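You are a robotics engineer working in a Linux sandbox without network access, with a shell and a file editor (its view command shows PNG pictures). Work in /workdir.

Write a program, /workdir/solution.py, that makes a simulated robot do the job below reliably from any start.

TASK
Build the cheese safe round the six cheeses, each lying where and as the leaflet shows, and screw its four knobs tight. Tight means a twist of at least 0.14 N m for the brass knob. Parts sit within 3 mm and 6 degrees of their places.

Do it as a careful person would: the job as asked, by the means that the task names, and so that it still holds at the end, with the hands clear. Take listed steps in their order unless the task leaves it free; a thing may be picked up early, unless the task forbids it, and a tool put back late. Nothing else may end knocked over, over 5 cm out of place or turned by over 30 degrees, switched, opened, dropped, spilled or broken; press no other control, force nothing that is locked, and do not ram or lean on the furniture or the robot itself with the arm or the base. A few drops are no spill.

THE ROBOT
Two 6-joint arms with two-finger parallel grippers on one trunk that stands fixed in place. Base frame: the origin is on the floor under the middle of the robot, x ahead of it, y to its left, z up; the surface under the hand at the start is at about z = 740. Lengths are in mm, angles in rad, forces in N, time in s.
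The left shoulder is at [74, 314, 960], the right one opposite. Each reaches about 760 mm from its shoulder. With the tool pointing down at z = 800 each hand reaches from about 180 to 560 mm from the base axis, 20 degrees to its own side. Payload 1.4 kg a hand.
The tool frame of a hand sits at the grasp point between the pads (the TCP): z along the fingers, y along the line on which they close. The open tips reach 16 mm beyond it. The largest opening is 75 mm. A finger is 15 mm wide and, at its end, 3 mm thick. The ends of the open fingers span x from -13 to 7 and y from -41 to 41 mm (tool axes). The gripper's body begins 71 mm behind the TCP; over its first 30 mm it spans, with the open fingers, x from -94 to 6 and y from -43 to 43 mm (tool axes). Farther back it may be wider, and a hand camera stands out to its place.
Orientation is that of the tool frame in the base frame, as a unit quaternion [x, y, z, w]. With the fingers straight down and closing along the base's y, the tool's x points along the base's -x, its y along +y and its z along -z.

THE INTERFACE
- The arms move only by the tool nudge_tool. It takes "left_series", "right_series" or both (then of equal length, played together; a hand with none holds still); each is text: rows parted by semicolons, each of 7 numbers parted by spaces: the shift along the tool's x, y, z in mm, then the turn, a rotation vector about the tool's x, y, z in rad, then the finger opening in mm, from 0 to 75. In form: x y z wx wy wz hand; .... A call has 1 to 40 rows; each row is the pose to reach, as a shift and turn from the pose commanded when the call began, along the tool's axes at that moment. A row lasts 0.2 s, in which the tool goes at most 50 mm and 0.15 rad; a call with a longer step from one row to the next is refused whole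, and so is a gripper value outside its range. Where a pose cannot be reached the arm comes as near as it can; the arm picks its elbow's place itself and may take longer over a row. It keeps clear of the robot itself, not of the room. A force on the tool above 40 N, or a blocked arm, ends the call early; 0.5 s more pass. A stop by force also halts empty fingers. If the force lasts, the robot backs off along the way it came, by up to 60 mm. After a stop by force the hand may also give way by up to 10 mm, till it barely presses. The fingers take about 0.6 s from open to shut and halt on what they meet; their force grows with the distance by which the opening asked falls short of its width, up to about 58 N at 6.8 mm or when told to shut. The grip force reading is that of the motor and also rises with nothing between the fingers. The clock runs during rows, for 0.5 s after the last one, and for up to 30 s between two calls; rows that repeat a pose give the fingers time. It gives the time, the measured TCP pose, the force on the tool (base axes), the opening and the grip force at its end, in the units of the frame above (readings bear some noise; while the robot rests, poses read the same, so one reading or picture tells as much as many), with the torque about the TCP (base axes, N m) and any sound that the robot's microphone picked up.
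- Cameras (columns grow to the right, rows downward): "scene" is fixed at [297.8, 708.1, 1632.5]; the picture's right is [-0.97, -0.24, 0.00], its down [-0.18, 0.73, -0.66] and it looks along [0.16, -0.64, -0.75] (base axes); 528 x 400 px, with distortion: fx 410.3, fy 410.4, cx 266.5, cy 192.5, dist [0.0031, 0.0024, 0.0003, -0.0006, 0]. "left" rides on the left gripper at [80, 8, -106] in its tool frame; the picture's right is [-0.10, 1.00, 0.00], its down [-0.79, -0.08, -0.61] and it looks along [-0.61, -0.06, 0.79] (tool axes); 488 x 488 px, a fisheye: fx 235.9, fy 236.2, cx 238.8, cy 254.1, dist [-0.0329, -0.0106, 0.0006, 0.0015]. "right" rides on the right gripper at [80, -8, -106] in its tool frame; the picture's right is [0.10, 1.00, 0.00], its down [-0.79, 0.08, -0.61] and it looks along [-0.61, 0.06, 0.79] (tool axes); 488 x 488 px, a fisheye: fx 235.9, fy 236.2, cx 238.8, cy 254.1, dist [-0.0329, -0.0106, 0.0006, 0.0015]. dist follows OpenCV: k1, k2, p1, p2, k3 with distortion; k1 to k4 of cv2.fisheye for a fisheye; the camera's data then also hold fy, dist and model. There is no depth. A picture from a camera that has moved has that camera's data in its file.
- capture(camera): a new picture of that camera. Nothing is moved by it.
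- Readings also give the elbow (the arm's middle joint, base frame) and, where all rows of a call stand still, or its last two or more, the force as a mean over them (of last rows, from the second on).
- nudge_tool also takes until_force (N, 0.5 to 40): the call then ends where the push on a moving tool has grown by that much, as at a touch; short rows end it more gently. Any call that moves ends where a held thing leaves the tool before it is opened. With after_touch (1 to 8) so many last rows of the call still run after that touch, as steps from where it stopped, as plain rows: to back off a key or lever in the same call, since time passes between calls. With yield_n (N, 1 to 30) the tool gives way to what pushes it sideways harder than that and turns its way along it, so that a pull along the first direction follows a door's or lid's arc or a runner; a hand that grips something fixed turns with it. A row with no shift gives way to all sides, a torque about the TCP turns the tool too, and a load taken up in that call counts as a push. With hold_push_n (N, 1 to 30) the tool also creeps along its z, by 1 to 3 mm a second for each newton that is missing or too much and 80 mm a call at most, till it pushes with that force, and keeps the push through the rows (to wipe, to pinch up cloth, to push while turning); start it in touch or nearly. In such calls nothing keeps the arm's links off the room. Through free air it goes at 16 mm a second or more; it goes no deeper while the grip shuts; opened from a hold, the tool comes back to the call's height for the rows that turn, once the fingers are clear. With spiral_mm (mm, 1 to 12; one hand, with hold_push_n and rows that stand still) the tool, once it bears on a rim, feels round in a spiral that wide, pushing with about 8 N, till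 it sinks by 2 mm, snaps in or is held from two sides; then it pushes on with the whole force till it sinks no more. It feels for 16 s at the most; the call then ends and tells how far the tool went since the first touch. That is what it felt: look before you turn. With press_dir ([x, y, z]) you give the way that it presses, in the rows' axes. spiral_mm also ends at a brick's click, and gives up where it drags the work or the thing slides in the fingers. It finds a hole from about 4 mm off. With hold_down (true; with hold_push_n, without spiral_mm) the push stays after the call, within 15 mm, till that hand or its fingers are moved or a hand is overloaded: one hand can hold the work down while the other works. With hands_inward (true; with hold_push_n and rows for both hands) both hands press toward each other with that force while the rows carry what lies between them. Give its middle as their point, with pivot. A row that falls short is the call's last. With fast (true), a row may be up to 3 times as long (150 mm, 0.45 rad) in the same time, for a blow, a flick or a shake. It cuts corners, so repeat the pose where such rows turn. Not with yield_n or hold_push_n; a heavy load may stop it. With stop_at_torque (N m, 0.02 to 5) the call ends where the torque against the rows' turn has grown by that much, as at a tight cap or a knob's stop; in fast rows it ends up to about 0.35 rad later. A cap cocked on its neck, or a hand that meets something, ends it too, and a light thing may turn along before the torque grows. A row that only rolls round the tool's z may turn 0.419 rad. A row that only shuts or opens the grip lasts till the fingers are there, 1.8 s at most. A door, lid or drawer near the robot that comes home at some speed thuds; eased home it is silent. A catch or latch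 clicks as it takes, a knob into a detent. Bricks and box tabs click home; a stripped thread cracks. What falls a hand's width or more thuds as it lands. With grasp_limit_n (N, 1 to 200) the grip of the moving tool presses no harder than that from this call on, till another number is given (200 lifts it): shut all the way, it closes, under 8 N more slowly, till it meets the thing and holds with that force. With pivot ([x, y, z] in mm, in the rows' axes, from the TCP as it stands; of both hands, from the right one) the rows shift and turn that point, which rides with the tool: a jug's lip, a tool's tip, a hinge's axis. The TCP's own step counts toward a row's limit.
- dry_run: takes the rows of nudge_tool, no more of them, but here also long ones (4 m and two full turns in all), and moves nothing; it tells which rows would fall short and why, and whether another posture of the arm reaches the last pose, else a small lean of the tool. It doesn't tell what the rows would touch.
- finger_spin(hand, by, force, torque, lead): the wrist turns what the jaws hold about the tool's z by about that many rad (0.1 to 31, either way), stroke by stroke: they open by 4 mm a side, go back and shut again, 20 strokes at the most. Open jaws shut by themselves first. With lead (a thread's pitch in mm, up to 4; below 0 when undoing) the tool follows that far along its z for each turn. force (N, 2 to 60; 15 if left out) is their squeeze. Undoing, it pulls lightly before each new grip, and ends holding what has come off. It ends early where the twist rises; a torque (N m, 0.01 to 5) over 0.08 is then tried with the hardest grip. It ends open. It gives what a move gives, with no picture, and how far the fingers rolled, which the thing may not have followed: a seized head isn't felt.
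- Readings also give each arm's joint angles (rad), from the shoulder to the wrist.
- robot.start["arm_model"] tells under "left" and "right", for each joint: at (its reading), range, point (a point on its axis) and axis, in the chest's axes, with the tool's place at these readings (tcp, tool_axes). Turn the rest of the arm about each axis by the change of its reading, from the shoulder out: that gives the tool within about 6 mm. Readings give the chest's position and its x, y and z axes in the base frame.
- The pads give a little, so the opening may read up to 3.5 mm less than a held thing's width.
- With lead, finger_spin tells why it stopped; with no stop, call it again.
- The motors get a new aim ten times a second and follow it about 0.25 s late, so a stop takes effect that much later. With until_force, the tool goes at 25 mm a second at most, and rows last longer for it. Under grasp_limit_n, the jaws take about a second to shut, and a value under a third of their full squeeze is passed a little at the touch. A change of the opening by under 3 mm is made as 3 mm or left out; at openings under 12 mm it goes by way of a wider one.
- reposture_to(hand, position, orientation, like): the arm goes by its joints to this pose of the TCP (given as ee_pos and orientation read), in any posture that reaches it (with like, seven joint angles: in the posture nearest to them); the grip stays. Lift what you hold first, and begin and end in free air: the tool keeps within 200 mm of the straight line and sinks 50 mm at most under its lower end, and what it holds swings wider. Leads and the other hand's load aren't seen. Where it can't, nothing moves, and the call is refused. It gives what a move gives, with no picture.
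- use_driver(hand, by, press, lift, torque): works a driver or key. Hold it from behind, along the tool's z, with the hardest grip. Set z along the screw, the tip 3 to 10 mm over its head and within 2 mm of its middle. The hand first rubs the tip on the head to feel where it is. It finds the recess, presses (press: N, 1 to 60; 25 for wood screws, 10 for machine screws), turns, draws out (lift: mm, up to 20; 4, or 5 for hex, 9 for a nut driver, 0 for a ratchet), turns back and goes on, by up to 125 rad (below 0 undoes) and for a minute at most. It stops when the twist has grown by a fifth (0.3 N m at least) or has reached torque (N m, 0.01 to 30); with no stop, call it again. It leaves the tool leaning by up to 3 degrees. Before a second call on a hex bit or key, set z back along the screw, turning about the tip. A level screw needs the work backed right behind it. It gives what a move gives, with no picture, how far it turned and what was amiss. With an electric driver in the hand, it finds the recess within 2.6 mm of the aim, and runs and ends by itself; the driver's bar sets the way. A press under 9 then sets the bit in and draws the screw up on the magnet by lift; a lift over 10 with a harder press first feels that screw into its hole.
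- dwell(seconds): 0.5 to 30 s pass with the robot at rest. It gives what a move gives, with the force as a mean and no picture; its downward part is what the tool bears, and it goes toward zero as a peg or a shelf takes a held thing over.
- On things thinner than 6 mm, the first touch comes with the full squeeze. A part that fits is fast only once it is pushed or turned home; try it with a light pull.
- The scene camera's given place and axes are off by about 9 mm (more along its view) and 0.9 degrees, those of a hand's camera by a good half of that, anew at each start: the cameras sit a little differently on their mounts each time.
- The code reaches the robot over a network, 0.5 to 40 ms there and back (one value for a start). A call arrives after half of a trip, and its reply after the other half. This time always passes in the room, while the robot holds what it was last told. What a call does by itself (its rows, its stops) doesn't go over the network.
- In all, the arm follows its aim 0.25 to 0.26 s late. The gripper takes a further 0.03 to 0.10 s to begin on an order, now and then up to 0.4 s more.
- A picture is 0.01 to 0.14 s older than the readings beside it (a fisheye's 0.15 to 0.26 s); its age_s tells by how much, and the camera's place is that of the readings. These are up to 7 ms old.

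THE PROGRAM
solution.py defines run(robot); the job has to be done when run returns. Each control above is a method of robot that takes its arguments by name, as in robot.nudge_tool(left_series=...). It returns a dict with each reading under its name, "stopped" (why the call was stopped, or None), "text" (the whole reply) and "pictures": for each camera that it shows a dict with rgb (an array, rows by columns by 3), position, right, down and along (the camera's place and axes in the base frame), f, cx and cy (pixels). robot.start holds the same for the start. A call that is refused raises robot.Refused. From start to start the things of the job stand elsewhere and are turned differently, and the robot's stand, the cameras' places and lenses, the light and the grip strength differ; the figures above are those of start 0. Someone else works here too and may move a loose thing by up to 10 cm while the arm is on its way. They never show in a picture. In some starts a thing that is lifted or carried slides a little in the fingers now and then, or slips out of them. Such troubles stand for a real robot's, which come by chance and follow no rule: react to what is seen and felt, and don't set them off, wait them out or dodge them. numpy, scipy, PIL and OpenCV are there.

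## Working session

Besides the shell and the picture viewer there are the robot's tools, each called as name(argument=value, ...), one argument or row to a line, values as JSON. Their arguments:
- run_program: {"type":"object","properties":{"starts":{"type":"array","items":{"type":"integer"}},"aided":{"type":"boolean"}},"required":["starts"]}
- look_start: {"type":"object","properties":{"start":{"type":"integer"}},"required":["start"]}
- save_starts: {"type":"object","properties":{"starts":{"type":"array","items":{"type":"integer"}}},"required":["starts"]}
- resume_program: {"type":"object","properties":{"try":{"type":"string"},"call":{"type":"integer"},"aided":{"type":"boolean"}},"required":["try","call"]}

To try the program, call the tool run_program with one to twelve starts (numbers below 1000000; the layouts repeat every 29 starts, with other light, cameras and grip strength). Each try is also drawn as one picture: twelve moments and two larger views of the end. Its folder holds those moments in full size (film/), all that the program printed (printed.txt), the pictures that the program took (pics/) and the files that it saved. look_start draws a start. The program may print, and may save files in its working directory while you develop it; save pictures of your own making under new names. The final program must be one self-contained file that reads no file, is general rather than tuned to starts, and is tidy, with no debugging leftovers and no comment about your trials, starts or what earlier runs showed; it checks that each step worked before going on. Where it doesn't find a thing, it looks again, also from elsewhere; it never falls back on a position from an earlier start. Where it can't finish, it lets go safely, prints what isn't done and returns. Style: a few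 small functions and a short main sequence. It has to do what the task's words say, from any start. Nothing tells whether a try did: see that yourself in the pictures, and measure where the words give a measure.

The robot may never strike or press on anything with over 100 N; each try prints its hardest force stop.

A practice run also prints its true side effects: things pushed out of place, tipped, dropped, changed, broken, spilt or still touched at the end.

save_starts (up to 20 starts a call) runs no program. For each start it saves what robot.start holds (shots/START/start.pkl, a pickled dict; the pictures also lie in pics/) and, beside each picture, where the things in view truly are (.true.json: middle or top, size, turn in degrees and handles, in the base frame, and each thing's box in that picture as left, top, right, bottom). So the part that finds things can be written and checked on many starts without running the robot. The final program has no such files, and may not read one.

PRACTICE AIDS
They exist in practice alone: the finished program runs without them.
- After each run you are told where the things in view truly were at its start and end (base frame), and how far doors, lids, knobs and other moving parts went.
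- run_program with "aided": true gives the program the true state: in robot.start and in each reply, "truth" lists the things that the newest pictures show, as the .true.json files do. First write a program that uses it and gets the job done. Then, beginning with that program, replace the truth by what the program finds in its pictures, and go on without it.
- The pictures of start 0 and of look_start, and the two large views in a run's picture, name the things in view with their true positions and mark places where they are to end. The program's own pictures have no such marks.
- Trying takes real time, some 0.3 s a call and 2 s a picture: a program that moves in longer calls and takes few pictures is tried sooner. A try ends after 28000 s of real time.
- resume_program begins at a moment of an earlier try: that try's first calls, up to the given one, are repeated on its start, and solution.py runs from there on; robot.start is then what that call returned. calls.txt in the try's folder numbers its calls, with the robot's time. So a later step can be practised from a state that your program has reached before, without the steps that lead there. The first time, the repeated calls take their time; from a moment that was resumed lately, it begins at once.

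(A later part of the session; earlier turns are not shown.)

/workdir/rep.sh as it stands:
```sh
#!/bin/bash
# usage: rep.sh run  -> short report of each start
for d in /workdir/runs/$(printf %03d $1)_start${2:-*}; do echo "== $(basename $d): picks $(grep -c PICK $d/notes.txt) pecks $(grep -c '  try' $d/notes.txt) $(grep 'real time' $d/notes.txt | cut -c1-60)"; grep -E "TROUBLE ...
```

run_program(
  starts=[146,147,149,151,152,153,154,155,156,157,158,159],
  aided=true,
)

```text
start 146: the program ran to its end; ended at 1587 s after 1007 calls; force stops 0; side effects: none; picture: runs/053_start146/film.png
truly, at the start (base frame, mm): marble base middle [575.0, -81.0, 752.0], turned -179.0 degrees; grooved post middle [405.0, 282.0, 820.0], turned 105.0 degrees; grooved post middle [419.0, 234.0, 820.0], turned 105.0 degrees; grooved post middle [432.0, 186.0, 820.0], turned 105.0 degrees; grooved post middle [445.0, 138.0, 820.0], turned 105.0 degrees; short gauze panel middle [591.0, 199.0, 800.0], turned -93.0 degrees; short gauze panel middle [629.0, 197.0, 800.0], turned -93.0 degrees; long gauze panel middle [667.0, 195.0, 800.0], turned -93.0 degrees; long gauze panel middle [705.0, 193.0, 800.0], turned -93.0 degrees; slatted shelf middle [356.0, -467.0, 768.0], turned 93.0 degrees; wooden roof middle [540.0, -345.0, 758.0], turned -96.0 degrees; round white cheese middle [384.0, -103.0, 757.0], turned 70.0 degrees; pyramid cheese middle [285.0, -211.0, 759.0], turned 158.0 degrees; round yellow cheese middle [272.0, -326.0, 753.0], turned 0.0 degrees; heart cheese middle [394.0, -295.0, 752.0], turned 76.0 degrees; log cheese middle [393.0, -206.0, 754.0], turned 165.0 degrees
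truly, at the end (base frame, mm): marble base middle [372.0, -59.0, 752.0], turned -179.0 degrees; grooved post middle [271.0, 14.0, 822.0], turned -89.0 degrees; grooved post middle [272.0, -135.0, 822.0], turned 1.0 degrees; grooved post middle [473.0, -132.0, 822.0], turned 91.0 degrees; short gauze panel middle [271.0, -61.0, 818.0], turned -89.0 degrees; short gauze panel middle [471.0, -57.0, 818.0], turned -89.0 degrees; long gauze panel middle [370.0, 16.0, 818.0], turned 1.0 degrees; long gauze panel middle [372.0, -133.0, 818.0], turned 1.0 degrees; slatted shelf middle [373.0, -59.0, 792.0], turned -179.0 degrees; wooden roof middle [371.0, -59.0, 892.0], turned 1.0 degrees; round white cheese middle [318.0, -60.0, 781.0], turned 128.0 degrees; pyramid cheese middle [371.0, -58.0, 783.0], turned 90.0 degrees; round yellow cheese middle [422.0, -58.0, 777.0], turned 89.0 degrees; heart cheese middle [322.0, -60.0, 832.0], turned 1.0 degrees; log cheese middle [373.0, -60.0, 834.0], turned -179.0 degrees; brass knob middle [271.0, 14.0, 901.0], turned -162.0 degrees

start 147: the program ran to its end; ended at 1408 s after 835 calls; force stops 0; side effects: none; picture: runs/053_start147/film.png
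truly, at the start (base frame, mm): marble base middle [487.0, -132.0, 752.0], turned -86.0 degrees; grooved post middle [359.0, 326.0, 820.0], turned 80.0 degrees; grooved post middle [351.0, 277.0, 820.0], turned 80.0 degrees; grooved post middle [342.0, 228.0, 820.0], turned 80.0 degrees; grooved post middle [333.0, 179.0, 820.0], turned 80.0 degrees; short gauze panel middle [456.0, 126.0, 800.0], turned -73.0 degrees; short gauze panel middle [492.0, 137.0, 800.0], turned -73.0 degrees; long gauze panel middle [529.0, 148.0, 800.0], turned -73.0 degrees; long gauze panel middle [565.0, 159.0, 800.0], turned -73.0 degrees; slatted shelf middle [302.0, -459.0, 768.0], turned -94.0 degrees; wooden roof middle [490.0, -430.0, 758.0], turned -88.0 degrees; round white cheese middle [309.0, 16.0, 757.0], turned -102.0 degrees; pyramid cheese middle [335.0, -152.0, 759.0], turned -4.0 degrees; round yellow cheese middle [291.0, -65.0, 753.0], turned 67.0 degrees; heart cheese middle [336.0, -297.0, 752.0], turned 168.0 degrees; log cheese middle [241.0, 391.0, 754.0], turned -128.0 degrees
truly, at the end (base frame, mm): marble base middle [353.0, -112.0, 752.0], turned -75.0 degrees; grooved post middle [254.0, -35.0, 822.0], turned -76.0 degrees; grooved post middle [308.0, -228.0, 822.0], turned 16.0 degrees; grooved post middle [400.0, 4.0, 822.0], turned -165.0 degrees; grooved post middle [452.0, -188.0, 822.0], turned 107.0 degrees; short gauze panel middle [380.0, -208.0, 818.0], turned -164.0 degrees; short gauze panel middle [327.0, -15.0, 818.0], turned 15.0 degrees; long gauze panel middle [280.0, -131.0, 818.0], turned -74.0 degrees; long gauze panel middle [426.0, -91.0, 818.0], turned -75.0 degrees; slatted shelf middle [354.0, -112.0, 792.0], turned 105.0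 degrees; wooden roof middle [353.0, -113.0, 892.0], turned -75.0 degrees; round white cheese middle [367.0, -163.0, 781.0], turned -144.0 degrees; round yellow cheese middle [340.0, -60.0, 777.0], turned 142.0 degrees; heart cheese middle [367.0, -162.0, 832.0], turned 105.0 degrees; brass knob middle [452.0, -188.0, 901.0], turned -107.0 degrees; brass knob middle [308.0, -228.0, 901.0], turned -45.0 degrees

start 149: the program ran to its end; ended at 1897 s after 1286 calls; force stops 0; side effects: none; picture: runs/053_start149/film.png
truly, at the start (base frame, mm): marble base middle [536.0, -66.0, 752.0], turned -101.0 degrees; grooved post middle [314.0, 281.0, 820.0], turned 94.0 degrees; grooved post middle [317.0, 231.0, 820.0], turned 94.0 degrees; grooved post middle [321.0, 181.0, 820.0], turned 94.0 degrees; grooved post middle [324.0, 131.0, 820.0], turned 94.0 degrees; short gauze panel middle [428.0, 208.0, 800.0], turned -88.0 degrees; short gauze panel middle [466.0, 209.0, 800.0], turned -88.0 degrees; long gauze panel middle [504.0, 210.0, 800.0], turned -88.0 degrees; long gauze panel middle [541.0, 212.0, 800.0], turned -88.0 degrees; slatted shelf middle [270.0, -498.0, 768.0], turned -85.0 degrees; wooden roof middle [469.0, -410.0, 758.0], turned 102.0 degrees; round white cheese middle [226.0, -122.0, 757.0], turned 34.0 degrees; pyramid cheese middle [303.0, -183.0, 759.0], turned -97.0 degrees; round yellow cheese middle [232.0, -304.0, 753.0], turned -138.0 degrees; heart cheese middle [230.0, 47.0, 752.0], turned 86.0 degrees; log cheese middle [448.0, 419.0, 754.0], turned -39.0 degrees
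truly, at the end (base frame, mm): marble base middle [397.0, -75.0, 752.0], turned -96.0 degrees; grooved post middle [332.0, 32.0, 823.0], turned -95.0 degrees; grooved post middle [482.0, 18.0, 822.0], turned 174.0 degrees; grooved post middle [313.0, -167.0, 822.0], turned -6.0 degrees; grooved post middle [462.0, -181.0, 823.0], turned 84.0 degrees; short gauze panel middle [389.0, -174.0, 818.0], turned 174.0 degrees; long gauze panel middle [323.0, -67.0, 818.0], turned -96.0 degrees; long gauze panel middle [472.0, -82.0, 818.0], turned -96.0 degrees; slatted shelf middle [397.0, -74.0, 792.0], turned 85.0 degrees; wooden roof middle [397.0, -75.0, 893.0], turned 84.0 degrees; round white cheese middle [393.0, -127.0, 781.0], turned -122.0 degrees; pyramid cheese middle [396.0, -74.0, 783.0], turned 174.0 degrees; heart cheese middle [391.0, -126.0, 832.0], turned 84.0 degrees; brass knob middle [313.0, -167.0, 901.0], turned -116.0 degrees; brass knob middle [482.0, 18.0, 901.0], turned 12.0 degrees; brass knob middle [462.0, -181.0, 901.0], turned 137.0 degrees

start 151: the program ran to its end; ended at 1543 s after 885 calls; force stops 0; side effects: none; picture: runs/053_start151/film.png
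truly, at the start (base frame, mm): marble base middle [652.0, -94.0, 752.0], turned -169.0 degrees; grooved post middle [444.0, 314.0, 820.0], turned 90.0 degrees; grooved post middle [443.0, 264.0, 820.0], turned 90.0 degrees; grooved post middle [443.0, 214.0, 820.0], turned 90.0 degrees; grooved post middle [443.0, 164.0, 820.0], turned 90.0 degrees; short gauze panel middle [587.0, 205.0, 800.0], turned -102.0 degrees; short gauze panel middle [624.0, 197.0, 800.0], turned -102.0 degrees; long gauze panel middle [661.0, 189.0, 800.0], turned -102.0 degrees; long gauze panel middle [699.0, 181.0, 800.0], turned -102.0 degrees; slatted shelf middle [400.0, -484.0, 768.0], turned 77.0 degrees; wooden roof middle [606.0, -394.0, 758.0], turned -89.0 degrees; round white cheese middle [307.0, 208.0, 757.0], turned 67.0 degrees; pyramid cheese middle [343.0, -303.0, 759.0], turned 43.0 degrees; round yellow cheese middle [453.0, -327.0, 753.0], turned -179.0 degrees; heart cheese middle [468.0, -213.0, 752.0], turned 175.0 degrees; log cheese middle [378.0, -166.0, 754.0], turned -158.0 degrees
truly, at the end (base frame, mm): marble base middle [398.0, -38.0, 752.0], turned -91.0 degrees; grooved post middle [325.0, 63.0, 823.0], turned -91.0 degrees; grooved post middle [321.0, -136.0, 822.0], turned -1.0 degrees; grooved post middle [475.0, 60.0, 822.0], turned 178.0 degrees; grooved post middle [471.0, -140.0, 823.0], turned 89.0 degrees; short gauze panel middle [397.0, -138.0, 818.0], turned 179.0 degrees; short gauze panel middle [400.0, 62.0, 818.0], turned 179.0 degrees; long gauze panel middle [323.0, -36.0, 818.0], turned 89.0 degrees; long gauze panel middle [473.0, -40.0, 818.0], turned 89.0 degrees; slatted shelf middle [398.0, -38.0, 792.0], turned -91.0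 degrees; wooden roof middle [398.0, -38.0, 893.0], turned -91.0 degrees; round white cheese middle [397.0, -89.0, 781.0], turned 67.0 degrees; round yellow cheese middle [399.0, 13.0, 777.0], turned -33.0 degrees; heart cheese middle [396.0, -89.0, 832.0], turned 90.0 degrees; brass knob middle [325.0, 63.0, 901.0], turned -98.0 degrees; brass knob middle [321.0, -136.0, 901.0], turned 110.0 degrees

start 152: the program ran to its end; ended at 1988 s after 1320 calls; force stops 0; side effects: none; picture: runs/053_start152/film.png
truly, at the start (base frame, mm): marble base middle [636.0, -79.0, 752.0], turned 167.0 degrees; grooved post middle [413.0, 292.0, 820.0], turned 96.0 degrees; grooved post middle [418.0, 243.0, 820.0], turned 96.0 degrees; grooved post middle [423.0, 193.0, 820.0], turned 96.0 degrees; grooved post middle [428.0, 143.0, 820.0], turned 96.0 degrees; short gauze panel middle [647.0, 159.0, 800.0], turned -73.0 degrees; short gauze panel middle [683.0, 170.0, 800.0], turned -73.0 degrees; long gauze panel middle [720.0, 182.0, 800.0], turned -73.0 degrees; long gauze panel middle [756.0, 193.0, 800.0], turned -73.0 degrees; slatted shelf middle [397.0, -473.0, 768.0], turned -77.0 degrees; wooden roof middle [595.0, -425.0, 758.0], turned -94.0 degrees; round white cheese middle [336.0, 207.0, 757.0], turned -56.0 degrees; pyramid cheese middle [443.0, -190.0, 759.0], turned -162.0 degrees; round yellow cheese middle [297.0, -139.0, 753.0], turned 31.0 degrees; heart cheese middle [335.0, -230.0, 752.0], turned 165.0 degrees; log cheese middle [424.0, 56.0, 754.0], turned -133.0 degrees
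truly, at the end (base frame, mm): marble base middle [412.0, -38.0, 752.0], turned -180.0 degrees; grooved post middle [312.0, 37.0, 823.0], turned -90.0 degrees; grooved post middle [312.0, -114.0, 822.0], turned -1.0 degrees; grooved post middle [512.0, 37.0, 822.0], turned -180.0 degrees; grooved post middle [512.0, -113.0, 823.0], turned 90.0 degrees; short gauze panel middle [312.0, -40.0, 818.0], turned -91.0 degrees; short gauze panel middle [512.0, -38.0, 818.0], turned -90.0 degrees; long gauze panel middle [413.0, 36.0, 818.0], turned 0.0 degrees; long gauze panel middle [412.0, -113.0, 818.0], turned 0.0 degrees; slatted shelf middle [411.0, -38.0, 792.0], turned 0.0 degrees; wooden roof middle [412.0, -39.0, 893.0], turned 0.0 degrees; round white cheese middle [463.0, -39.0, 781.0], turned 34.0 degrees; pyramid cheese middle [410.0, -39.0, 783.0], turned 180.0 degrees; round yellow cheese middle [358.0, -39.0, 777.0], turned -178.0 degrees; heart cheese middle [463.0, -39.0, 832.0], turned -180.0 degrees; log cheese middle [410.0, -39.0, 834.0], turned -179.0 degrees

start 153: the program ran to its end; ended at 792 s after 336 calls; force stops 0; side effects: none; picture: runs/053_start153/film.png
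truly, at the start (base frame, mm): marble base middle [489.0, -76.0, 752.0], turned -89.0 degrees; grooved post middle [318.0, 302.0, 820.0], turned 99.0 degrees; grooved post middle [326.0, 252.0, 820.0], turned 99.0 degrees; grooved post middle [334.0, 203.0, 820.0], turned 99.0 degrees; grooved post middle [342.0, 154.0, 820.0], turned 99.0 degrees; short gauze panel middle [448.0, 201.0, 800.0], turned -103.0 degrees; short gauze panel middle [485.0, 192.0, 800.0], turned -103.0 degrees; long gauze panel middle [522.0, 184.0, 800.0], turned -103.0 degrees; long gauze panel middle [559.0, 175.0, 800.0], turned -103.0 degrees; slatted shelf middle [271.0, -467.0, 768.0], turned -82.0 degrees; wooden roof middle [465.0, -390.0, 758.0], turned -81.0 degrees; round white cheese middle [236.0, -65.0, 757.0], turned 138.0 degrees; pyramid cheese middle [346.0, -184.0, 759.0], turned -124.0 degrees; round yellow cheese middle [264.0, -206.0, 753.0], turned -42.0 degrees; heart cheese middle [233.0, -318.0, 752.0], turned -71.0 degrees; log cheese middle [268.0, 57.0, 754.0], turned -128.0 degrees
truly, at the end (base frame, mm): marble base middle [349.0, -78.0, 752.0], turned -91.0 degrees; grooved post middle [318.0, 302.0, 820.0], turned 99.0 degrees; grooved post middle [326.0, 252.0, 820.0], turned 99.0 degrees; grooved post middle [334.0, 203.0, 820.0], turned 99.0 degrees; grooved post middle [342.0, 154.0, 820.0], turned 99.0 degrees; short gauze panel middle [448.0, 201.0, 800.0], turned -103.0 degrees; short gauze panel middle [485.0, 192.0, 800.0], turned -103.0 degrees; long gauze panel middle [522.0, 184.0, 800.0], turned -103.0 degrees; long gauze panel middle [559.0, 175.0, 800.0], turned -103.0 degrees; slatted shelf middle [280.0, -564.0, 768.0], turned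 -82.0 degrees; wooden roof middle [465.0, -390.0, 758.0], turned -81.0 degrees; round white cheese middle [347.0, -130.0, 781.0], turned 75.0 degrees; pyramid cheese middle [347.0, -77.0, 783.0], turned -91.0 degrees; round yellow cheese middle [284.0, -653.0, 753.0], turned 79.0 degrees; heart cheese middle [233.0, -318.0, 752.0], turned -71.0 degrees; log cheese middle [385.0, 479.0, 754.0], turned -89.0 degrees

start 154: the program ran to its end; ended at 1739 s after 1058 calls; force stops 0; side effects: none; picture: runs/053_start154/film.png
truly, at the start (base frame, mm): marble base middle [549.0, -197.0, 752.0], turned -90.0 degrees; grooved post middle [475.0, 151.0, 820.0], turned 93.0 degrees; grooved post middle [478.0, 101.0, 820.0], turned 93.0 degrees; grooved post middle [480.0, 51.0, 820.0], turned 93.0 degrees; grooved post middle [483.0, 1.0, 820.0], turned 93.0 degrees; short gauze panel middle [598.0, 104.0, 800.0], turned -93.0 degrees; short gauze panel middle [636.0, 103.0, 800.0], turned -93.0 degrees; long gauze panel middle [674.0, 101.0, 800.0], turned -93.0 degrees; long gauze panel middle [712.0, 99.0, 800.0], turned -93.0 degrees; slatted shelf middle [411.0, -508.0, 768.0], turned -105.0 degrees; wooden roof middle [602.0, -458.0, 758.0], turned -93.0 degrees; round white cheese middle [731.0, -90.0, 757.0], turned 62.0 degrees; pyramid cheese middle [329.0, -118.0, 759.0], turned -72.0 degrees; round yellow cheese middle [335.0, -256.0, 753.0], turned 132.0 degrees; heart cheese middle [408.0, -252.0, 752.0], turned -85.0 degrees; log cheese middle [356.0, 46.0, 754.0], turned -93.0 degrees
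truly, at the end (base frame, mm): marble base middle [435.0, -189.0, 752.0], turned -91.0 degrees; grooved post middle [362.0, -88.0, 822.0], turned -91.0 degrees; grooved post middle [359.0, -288.0, 822.0], turned -2.0 degrees; grooved post middle [509.0, -290.0, 822.0], turned 87.0 degrees; short gauze panel middle [433.0, -289.0, 818.0], turned -1.0 degrees; short gauze panel middle [436.0, -89.0, 818.0], turned -1.0 degrees; long gauze panel middle [361.0, -189.0, 818.0], turned -91.0 degrees; long gauze panel middle [510.0, -190.0, 818.0], turned 89.0 degrees; slatted shelf middle [437.0, -189.0, 792.0], turned 89.0 degrees; wooden roof middle [435.0, -189.0, 892.0], turned -91.0 degrees; round white cheese middle [435.0, -240.0, 781.0], turned -126.0 degrees; round yellow cheese middle [437.0, -138.0, 777.0], turned -79.0 degrees; brass knob middle [359.0, -288.0, 901.0], turned 165.0 degrees; brass knob middle [509.0, -290.0, 901.0], turned -177.0 degrees; brass knob middle [512.0, -90.0, 901.0], turned 119.0 degrees; brass knob middle [362.0, -88.0, 901.0], turned 139.0 degrees

start 155: the program ran to its end; ended at 1819 s after 1113 calls; force stops 0; side effects: none; picture: runs/053_start155/film.png
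truly, at the start (base frame, mm): marble base middle [678.0, -27.0, 752.0], turned 82.0 degrees; grooved post middle [441.0, 386.0, 820.0], turned 78.0 degrees; grooved post middle [430.0, 337.0, 820.0], turned 78.0 degrees; grooved post middle [420.0, 288.0, 820.0], turned 78.0 degrees; grooved post middle [410.0, 239.0, 820.0], turned 78.0 degrees; short gauze panel middle [516.0, 241.0, 800.0], turned -91.0 degrees; short gauze panel middle [554.0, 241.0, 800.0], turned -91.0 degrees; long gauze panel middle [592.0, 240.0, 800.0], turned -91.0 degrees; long gauze panel middle [630.0, 240.0, 800.0], turned -91.0 degrees; slatted shelf middle [370.0, -295.0, 768.0], turned -88.0 degrees; wooden roof middle [555.0, -361.0, 758.0], turned -96.0 degrees; round white cheese middle [721.0, 181.0, 757.0], turned -145.0 degrees; pyramid cheese middle [512.0, 48.0, 759.0], turned -173.0 degrees; round yellow cheese middle [479.0, -149.0, 753.0], turned -31.0 degrees; heart cheese middle [354.0, -39.0, 752.0], turned 140.0 degrees; log cheese middle [501.0, -74.0, 754.0], turned -68.0 degrees
truly, at the end (base frame, mm): marble base middle [410.0, -24.0, 752.0], turned 74.0 degrees; grooved post middle [366.0, 92.0, 823.0], turned -105.0 degrees; grooved post middle [455.0, -140.0, 823.0], turned 74.0 degrees; grooved post middle [310.0, -99.0, 822.0], turned -18.0 degrees; grooved post middle [510.0, 52.0, 822.0], turned 164.0 degrees; short gauze panel middle [438.0, 72.0, 818.0], turned -16.0 degrees; short gauze panel middle [383.0, -120.0, 818.0], turned -16.0 degrees; long gauze panel middle [339.0, -3.0, 818.0], turned -106.0 degrees; slatted shelf middle [410.0, -23.0, 792.0], turned 75.0 degrees; wooden roof middle [410.0, -24.0, 893.0], turned -106.0 degrees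; round white cheese middle [396.0, -73.0, 781.0], turned 141.0 degrees; brass knob middle [455.0, -140.0, 901.0], turned -153.0 degrees; brass knob middle [366.0, 92.0, 901.0], turned 98.0 degrees; brass knob middle [510.0, 52.0, 901.0], turned 52.0 degrees; brass knob middle [310.0, -99.0, 901.0], turned -135.0 degrees; post holder middle [425.0, 313.0, 751.0], turned -102.0 degrees

start 156: the program ran to its end; ended at 1507 s after 900 calls; force stops 0; side effects: none; picture: runs/053_start156/film.png
truly, at the start (base frame, mm): marble base middle [551.0, -46.0, 752.0], turned -90.0 degrees; grooved post middle [347.0, 387.0, 820.0], turned 102.0 degrees; grooved post middle [357.0, 338.0, 820.0], turned 102.0 degrees; grooved post middle [367.0, 289.0, 820.0], turned 102.0 degrees; grooved post middle [377.0, 240.0, 820.0], turned 102.0 degrees; short gauze panel middle [460.0, 313.0, 800.0], turned -88.0 degrees; short gauze panel middle [498.0, 314.0, 800.0], turned -88.0 degrees; long gauze panel middle [536.0, 315.0, 800.0], turned -88.0 degrees; long gauze panel middle [574.0, 316.0, 800.0], turned -88.0 degrees; slatted shelf middle [322.0, -365.0, 768.0], turned -85.0 degrees; wooden roof middle [540.0, -310.0, 758.0], turned 1.0 degrees; round white cheese middle [688.0, 140.0, 757.0], turned 98.0 degrees; pyramid cheese middle [388.0, 168.0, 759.0], turned -173.0 degrees; round yellow cheese middle [379.0, 52.0, 753.0], turned 154.0 degrees; heart cheese middle [389.0, -173.0, 752.0], turned 18.0 degrees; log cheese middle [261.0, 405.0, 754.0], turned -153.0 degrees
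truly, at the end (base frame, mm): marble base middle [356.0, 17.0, 752.0], turned -89.0 degrees; grooved post middle [279.0, 115.0, 823.0], turned -88.0 degrees; grooved post middle [429.0, 119.0, 822.0], turned -179.0 degrees; grooved post middle [434.0, -81.0, 823.0], turned 91.0 degrees; grooved post middle [284.0, -85.0, 822.0], turned 1.0 degrees; short gauze panel middle [358.0, -83.0, 818.0], turned 2.0 degrees; short gauze panel middle [354.0, 117.0, 818.0], turned -178.0 degrees; long gauze panel middle [431.0, 20.0, 818.0], turned 91.0 degrees; long gauze panel middle [282.0, 15.0, 818.0], turned 92.0 degrees; slatted shelf middle [356.0, 17.0, 792.0], turned 92.0 degrees; wooden roof middle [355.0, 16.0, 893.0], turned 91.0 degrees; round yellow cheese middle [355.0, 69.0, 777.0], turned 158.0 degrees; brass knob middle [429.0, 119.0, 901.0], turned -148.0 degrees; brass knob middle [433.0, -80.0, 901.0], turned -18.0 degrees; brass knob middle [279.0, 114.0, 901.0], turned 49.0 degrees; brass knob middle [284.0, -85.0, 901.0], turned 65.0 degrees

start 157: the program ran to its end; ended at 1827 s after 1052 calls; force stops 0; side effects: none; picture: runs/053_start157/film.png
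truly, at the start (base frame, mm): marble base middle [700.0, -56.0, 752.0], turned 15.0 degrees; grooved post middle [422.0, 317.0, 820.0], turned 64.0 degrees; grooved post middle [401.0, 272.0, 820.0], turned 64.0 degrees; grooved post middle [379.0, 227.0, 820.0], turned 64.0 degrees; grooved post middle [357.0, 182.0, 820.0], turned 64.0 degrees; short gauze panel middle [535.0, 201.0, 800.0], turned -88.0 degrees; short gauze panel middle [573.0, 202.0, 800.0], turned -88.0 degrees; long gauze panel middle [611.0, 204.0, 800.0], turned -88.0 degrees; long gauze panel middle [649.0, 205.0, 800.0], turned -88.0 degrees; slatted shelf middle [395.0, -497.0, 768.0], turned -105.0 degrees; wooden roof middle [607.0, -416.0, 758.0], turned -86.0 degrees; round white cheese middle [432.0, -81.0, 757.0], turned 89.0 degrees; pyramid cheese middle [489.0, -172.0, 759.0], turned 131.0 degrees; round yellow cheese middle [357.0, -50.0, 753.0], turned -90.0 degrees; heart cheese middle [368.0, -342.0, 752.0], turned -79.0 degrees; log cheese middle [397.0, -170.0, 754.0], turned 103.0 degrees
truly, at the end (base frame, mm): marble base middle [415.0, -41.0, 752.0], turned 0.0 degrees; grooved post middle [315.0, -115.0, 822.0], turned 1.0 degrees; grooved post middle [315.0, 35.0, 823.0], turned -90.0 degrees; grooved post middle [515.0, 34.0, 822.0], turned 179.0 degrees; grooved post middle [515.0, -116.0, 823.0], turned 87.0 degrees; short gauze panel middle [516.0, -41.0, 818.0], turned -90.0 degrees; short gauze panel middle [315.0, -40.0, 818.0], turned -90.0 degrees; long gauze panel middle [415.0, -115.0, 818.0], turned 0.0 degrees; long gauze panel middle [414.0, 35.0, 818.0], turned 0.0 degrees; slatted shelf middle [415.0, -41.0, 792.0], turned 0.0 degrees; wooden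 roof middle [414.0, -42.0, 893.0], turned 0.0 degrees; pyramid cheese middle [413.0, -41.0, 783.0], turned 90.0 degrees; round yellow cheese middle [466.0, -42.0, 777.0], turned -2.0 degrees; log cheese middle [415.0, -41.0, 834.0], turned 180.0 degrees; brass knob middle [515.0, 34.0, 901.0], turned -169.0 degrees; brass knob middle [315.0, 34.0, 901.0], turned 69.0 degrees

start 158: the program ran to its end; ended at 2457 s after 1318 calls; force stops 0; side effects: none; picture: runs/053_start158/film.png
truly, at the start (base frame, mm): marble base middle [646.0, -74.0, 752.0], turned 178.0 degrees; grooved post middle [433.0, 309.0, 820.0], turned 90.0 degrees; grooved post middle [433.0, 259.0, 820.0], turned 90.0 degrees; grooved post middle [433.0, 209.0, 820.0], turned 90.0 degrees; grooved post middle [433.0, 159.0, 820.0], turned 90.0 degrees; short gauze panel middle [565.0, 160.0, 800.0], turned -67.0 degrees; short gauze panel middle [600.0, 175.0, 800.0], turned -67.0 degrees; long gauze panel middle [635.0, 190.0, 800.0], turned -67.0 degrees; long gauze panel middle [670.0, 204.0, 800.0], turned -67.0 degrees; slatted shelf middle [416.0, -578.0, 768.0], turned 89.0 degrees; wooden roof middle [558.0, -376.0, 758.0], turned 2.0 degrees; round white cheese middle [364.0, 208.0, 757.0], turned 96.0 degrees; pyramid cheese middle [341.0, 116.0, 759.0], turned 112.0 degrees; round yellow cheese middle [317.0, -258.0, 753.0], turned 4.0 degrees; heart cheese middle [386.0, -240.0, 752.0], turned 94.0 degrees; log cheese middle [426.0, -11.0, 754.0], turned -28.0 degrees
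truly, at the end (base frame, mm): marble base middle [422.0, -20.0, 752.0], turned 101.0 degrees; grooved post middle [330.0, 63.0, 823.0], turned -79.0 degrees; grooved post middle [369.0, -133.0, 822.0], turned 11.0 degrees; grooved post middle [476.0, 93.0, 822.0], turned -169.0 degrees; grooved post middle [516.0, -103.0, 823.0], turned 101.0 degrees; short gauze panel middle [404.0, 79.0, 818.0], turned 12.0 degrees; short gauze panel middle [442.0, -118.0, 818.0], turned 12.0 degrees; long gauze panel middle [350.0, -36.0, 818.0], turned -78.0 degrees; long gauze panel middle [496.0, -4.0, 818.0], turned -79.0 degrees; slatted shelf middle [422.0, -19.0, 792.0], turned -79.0 degrees; wooden roof middle [422.0, -19.0, 893.0], turned 102.0 degrees; round white cheese middle [412.0, 32.0, 781.0], turned 15.0 degrees; round yellow cheese middle [432.0, -70.0, 777.0], turned -73.0 degrees; square cheese middle [432.0, -70.0, 832.0], turned 102.0 degrees; brass knob middle [476.0, 93.0, 901.0], turned -12.0 degrees; brass knob middle [330.0, 63.0, 901.0], turned -150.0 degrees

start 159: the program ran to its end; ended at 487 s after 186 calls; force stops 0; side effects: none; picture: runs/053_start159/film.png
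truly, at the start (base frame, mm): marble base middle [599.0, -31.0, 752.0], turned -101.0 degrees; grooved post middle [298.0, 289.0, 820.0], turned 85.0 degrees; grooved post middle [294.0, 239.0, 820.0], turned 85.0 degrees; grooved post middle [290.0, 189.0, 820.0], turned 85.0 degrees; grooved post middle [286.0, 139.0, 820.0], turned 85.0 degrees; short gauze panel middle [409.0, 248.0, 800.0], turned -96.0 degrees; short gauze panel middle [447.0, 244.0, 800.0], turned -96.0 degrees; long gauze panel middle [485.0, 239.0, 800.0], turned -96.0 degrees; long gauze panel middle [523.0, 235.0, 800.0], turned -96.0 degrees; slatted shelf middle [248.0, -358.0, 768.0], turned -89.0 degrees; wooden roof middle [435.0, -424.0, 758.0], turned 81.0 degrees; round white cheese middle [277.0, -212.0, 757.0], turned 110.0 degrees; pyramid cheese middle [359.0, -240.0, 759.0], turned -110.0 degrees; round yellow cheese middle [419.0, 27.0, 753.0], turned 61.0 degrees; heart cheese middle [302.0, -126.0, 752.0], turned -40.0 degrees; log cheese middle [186.0, 32.0, 754.0], turned -125.0 degrees
truly, at the end (base frame, mm): marble base middle [599.0, -31.0, 752.0], turned -101.0 degrees; grooved post middle [298.0, 289.0, 820.0], turned 85.0 degrees; grooved post middle [294.0, 239.0, 820.0], turned 85.0 degrees; grooved post middle [290.0, 189.0, 820.0], turned 85.0 degrees; grooved post middle [286.0, 139.0, 820.0], turned 85.0 degrees; short gauze panel middle [447.0, 244.0, 800.0], turned -96.0 degrees; long gauze panel middle [485.0, 239.0, 800.0], turned -96.0 degrees; long gauze panel middle [523.0, 235.0, 800.0], turned -96.0 degrees; slatted shelf middle [248.0, -358.0, 768.0], turned -89.0 degrees; wooden roof middle [435.0, -424.0, 758.0], turned 81.0 degrees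; round white cheese middle [277.0, -212.0, 757.0], turned 110.0 degrees; pyramid cheese middle [359.0, -240.0, 759.0], turned -110.0 degrees; round yellow cheese middle [419.0, 27.0, 753.0], turned 61.0 degrees; heart cheese middle [302.0, -126.0, 752.0], turned -40.0 degrees; log cheese middle [186.0, 32.0, 754.0], turned -125.0 degrees; square cheese middle [279.0, 32.0, 752.0], turned -76.0 degrees
```

```bash
cd /workdir && N=14 W=150 ./rep.sh 53 | head -150
```

```text
== 053_start146: picks 28 pecks 18 [1007  1587] real time 2613.35 cpu 249.59 MB 328
[ 580   971] trouble the short has slid too far in the fingers
[ 584   977] trouble the short has slid too far in the fingers
[ 585   978] TROUBLE the short has slid too far in the fingers
[ 641  1050] trouble the short sticks on its way down
[ 660  1070] trouble the short sticks on its way down
[ 662  1074] TROUBLE the short sticks on its way down
[1006  1580] ALL DONE
== 053_start147: picks 28 pecks 14 [ 835  1408] real time 2387.55 cpu 258.99 MB 273
[  29    86] TROUBLE the pyramid is not where it should be
[  33    95] SEARCH pyramid [ 332. -152.  740.]  [350.9 -58.5 740.    0.    0.   -1.8] 0.03
[  39   130] SEARCH pyramid [351. -59. 759.] close [349.7 -59.5 740.    0.    0.   88. ] 0.06
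[ 110   267] !! stopped in row 10 (right hand): the held thing left the tool
[ 111   268] TROUBLE stopped in row 10 (right hand): the held thing left the tool
[ 116   278] SEARCH square [ 264. -272.  740.]  [ 263.5 -267.8  740.     0.    -0.    80.8] 0.02
[ 123   297] SEARCH square [ 263. -268.  752.] close [ 262.3 -267.9  740.1    0.    -0.1   81.1] 0.12
[ 834  1400] ALL DONE
== 053_start149: picks 28 pecks 62 [1286  1897] real time 3489.06 cpu 315.77 MB 281
[ 173   339] !! stopped in row 6 (left hand): the held thing left the tool
[ 175   340] PRINT The base stopped short: stopped in row 6 (left hand): the held thing left the tool
[ 640  1084] trouble the long has slid too far in the fingers
[ 644  1090] trouble the long has slid too far in the fingers
[ 645  1092] TROUBLE the long has slid too far in the fingers
[ 912  1431] trouble the knob won't go in
[1073  1603] trouble the knob won't go in
[1075  1605] TROUBLE the knob won't go in
[1088  1627] SEARCH knob [ 447. -276.  740.]  [ 446.2 -275.4  740.1    0.     0.     0.5] 0.02
[1094  1647] SEARCH knob [ 446. -275.  751.] close [ 445.5 -275.5  740.1    0.     0.     0.6] 0.03
[1285  1888] ALL DONE
== 053_start151: picks 26 pecks 14 [ 885  1543] real time 2611.13 cpu 304.12 MB 346
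[ 501   954] TROUBLE a finger missed its hole in the panel rack
[ 884  1537] ALL DONE
== 053_start152: picks 28 pecks 53 [1320  1988] real time 3582.91 cpu 332.5 MB 324
[ 134   276] !! stopped in row 5 (right hand): the held thing left the tool
[ 135   276] TROUBLE stopped in row 5 (right hand): the held thing left the tool
[1042  1634] trouble the knob won't go in
[1222  1832] trouble the knob won't go in
[1224  1834] TROUBLE the knob won't go in
[1239  1858] SEARCH knob [511. 333. 740.]  [510.2 333.  740.1  -0.    0.   -0.7] 0.01
[1245  1877] SEARCH knob [510. 333. 751.] close [509.8 333.3 740.2  -0.    0.   -2.6] 0.01
[1319  1982] ALL DONE
== 053_start153: picks 9 pecks 0 [ 336   792] real time 1403.84 cpu 192.92 MB 257
[ 117   252] !! stopped in row 6 (left hand): the held thing left the tool
[ 118   253] TROUBLE stopped in row 6 (left hand): the held thing left the tool
[ 123   263] SEARCH square [329. -65. 740.]  [337.2 -84.5 740.   -0.    0.1 101.5] 0.07
[ 130   290] SEARCH square [337. -85. 752.] close [337.3 -86.2 740.1   0.   -0.  102.4] 0.05
[ 247   521] TROUBLE the yellow is not where it should be
[ 251   530] SEARCH yellow [ 280. -655.  740.] 
[ 255   549] SEARCH yellow [ 261. -205.  740.] 
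[ 259   561] SEARCH yellow [ 270. -350.  740.]  [ 280.7 -653.9  739.5    1.6    1.8  120.8] 1.98
[ 265   581] SEARCH yellow [ 281. -654.  752.] close
[ 269   595] SEARCH yellow [ 480. -350.  740.] 
[ 273   603] SEARCH yellow [ 680. -350.  740.] 
[ 277   613] SEARCH yellow [ 270. -100.  740.] 
[ 281   623] SEARCH yellow [ 480. -100.  740.] 
[ 285   631] SEARCH yellow [ 680. -100.  740.] 
== 053_start154: picks 35 pecks 14 [1058  1740] real time 2792.38 cpu 305.73 MB 332
[  70   161] TROUBLE the heart is not where it should be
[  74   169] SEARCH heart [ 403. -254.  740.]  [ 400.5 -201.   740.    -0.     0.  -172.7] 0.03
[  80   216] SEARCH heart [ 400. -201.  752.] close [ 401.1 -198.7  740.     0.1   -0.   -83.5] 0.06
[ 146   335] !! None ["left hand out of reach, approached as far as the arm can: row 6 (row 6: the arm would meet the robot's body; short by 5.0 mm an
[ 148   337] PRINT The base stopped short: a pose was out of reach
[1057  1731] ALL DONE
== 053_start155: picks 33 pecks 15 [1113  1819] real time 2930.35 cpu 277.65 MB 326
[ 262   524] TROUBLE the white is not where it should be
[ 266   532] SEARCH white [704. 172. 740.]  [705.2 174.6 741.1   0.7   0.4  -3.9] 0.77
[ 272   543] SEARCH white [705. 174. 758.] close [711.6 180.7 741.9  -1.5   2.4  -4.6] 2.84
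[ 721  1234] trouble the short sticks on its way down
[ 747  1274] trouble the short sticks on its way down
[ 749  1283] TROUBLE the short sticks on its way down
[1112  1813] ALL DONE
== 053_start156: picks 29 pecks 15 [ 900  1507] real time 2627.82 cpu 292.61 MB 270
[ 186   404] TROUBLE the pyramid is not where it should be
[ 190   412] SEARCH pyramid [ 468. -488.  740.]  [ 417.2 -551.5  740.    -0.    -0.    85.7] 0.01
[ 196   432] SEARCH pyramid [ 417. -551.  759.] close [ 418.  -551.3  739.9    0.    -0.1   86.2] 0.06
[ 237   504] trouble the white has slid too far in the fingers
[ 241   511] trouble the white has slid too far in the fingers
[ 242   513] TROUBLE the white has slid too far in the fingers
[ 257   544] SEARCH white [552. -46. 740.]  [553.3 -45.7 738.4   1.1  -0.8 -61.5] 1.3
[ 263   560] SEARCH white [553. -46. 755.] close [553.5 -45.4 738.7   0.9  -0.3 -60.9] 0.87
[ 899  1502] ALL DONE
== 053_start157: picks 30 pecks 15 [1052  1827] real time 3148.52 cpu 450.96 MB 333
[ 184   343] TROUBLE the roof is not where it should be
[ 191   360] SEARCH roof [ 604. -417.  740.]  [ 590.8 -481.9  740.     0.1    0.1   94. ] 0.09
[ 197   380] SEARCH roof [ 591. -482.  759.] close [ 590.8 -481.3  740.1    0.1    0.1   94.1] 0.11
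[ 229   461] !! None ["left hand out of reach, approached as far as the arm can: row 6 (row 6: the arm would meet the robot's body; short by 5.0 mm an
[ 231   462] PRINT The base stopped short: a pose was out of reach
[ 420   807] !! stopped in row 15 (right hand): the held thing left the tool
[ 421   808] trouble stopped in row 15 (right hand): the held thing left the tool
[ 422   809] TROUBLE stopped in row 15 (right hand): the held thing left the tool
[ 426   815] SEARCH log [ 556. -311.  740.]  [ 557.6 -342.1  739.9    0.     0.1  113.3] 0.05
[ 436   858] SEARCH log [ 558. -342.  754.] close [ 556.4 -340.3  739.8   -0.     0.   113.6] 0.03
[ 447   891] !! stopped in row 5 (right hand): the held thing left the tool
[ 448   891] TROUBLE stopped in row 5 (right hand): the held thing left the tool
[ 453   899] SEARCH log [ 555. -340.  740.]  [ 552.  -345.4  737.1   -0.9   -0.2  103.9] 0.79
[ 463   948] SEARCH log [ 552. -345.  751.] close [ 546.6 -343.4  739.9   -0.     0.   103.5] 0.02
== 053_start158: picks 33 pecks 31 [1318  2457] real time 4073.01 cpu 591.36 MB 473
[ 439   914] !! stopped in row 5 (right hand): the held thing left the tool
[ 440   915] TROUBLE stopped in row 5 (right hand): the held thing left the tool
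[ 445   924] SEARCH square [436. -75. 820.]  [438.  -74.6 819.7   1.9  -3.5 103.8] 3.45
[ 451   967] SEARCH square [438. -75. 832.] close [435.7 -75.3 820.4   0.   -0.1  12.1] 0.1
[ 588  1211] !! stopped in row 24 (left hand): the held thing left the tool
[ 589  1212] trouble stopped in row 24 (left hand): the held thing left the tool
[ 590  1213] TROUBLE stopped in row 24 (left hand): the held thing left the tool
[ 594  1219] SEARCH post [341. 142. 740.]  [364.3 151.2 756.2  12.3  75.4 -41.5] 74.37
[ 600  1265] SEARCH post [411. 120. 772.] close [363.2 150.9 755.3  12.6  75.1 -41.1] 74.24
[ 628  1338] SEARCH post [384. 206. 740.]  [ 385.2  206.4  752.4  101.5   42.1 -100.7] 90.55
[ 634  1386] SEARCH post [344. 165. 752.] close [ 385.   206.2  751.5  101.5   40.3 -100.4] 90.19
[ 739  1563] !! stopped in row 5 (left hand): the held thing left the tool
[ 740  1564] TROUBLE stopped in row 5 (left hand): the held thing left the tool
[ 747  1577] SEARCH short [600. 188. 761.]  [600.9 183.3 745.9   0.8  -0.6 -66.9] 0.95
== 053_start159: picks 0 pecks 0 [ 186   487] real time 835.84 cpu 102.69 MB 264
[  27    49] MISSING ['log']
[  31    87] SEARCH log [ 270. -100.  740.]  [ 572.6 -272.7  740.     0.     0.    97.3] 0.05
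[  41   113] SEARCH log [ 573. -273.  754.] close
[  45   123] SEARCH log [ 480. -100.  740.]  [ 554.3 -343.8  740.    -0.    -0.   152.6] 0.01
[  55   146] SEARCH log [ 554. -344.  754.] close
[  60   161] SEARCH log [270. 150. 740.]  [ 541.3 -338.7  740.1    0.     0.   141.9] 0.02
[  71   187] SEARCH log [ 541. -339.  754.] close
[  75   202] SEARCH log [ 270. -350.  740.]  [ 566.7 -275.1  740.    -0.    -0.   113.6] 0.02
[  85   226] SEARCH log [ 567. -275.  754.] close
[  89   236] SEARCH log [480. 150. 740.]  [761.8  36.6 740.    0.1  -0.   11.8] 0.07
[ 100   254] SEARCH log [762.  37. 754.] close
[ 105   268] SEARCH log [ 480. -350.  740.]  [ 126.9 -602.   740.    -0.    -0.    -7.7] 0.02
[ 115   294] SEARCH log [ 127. -602.  754.] close
[ 120   309] SEARCH log [ 680. -100.  740.]  [ 563.4 -286.1  740.    -0.1    0.     2.9] 0.09
```

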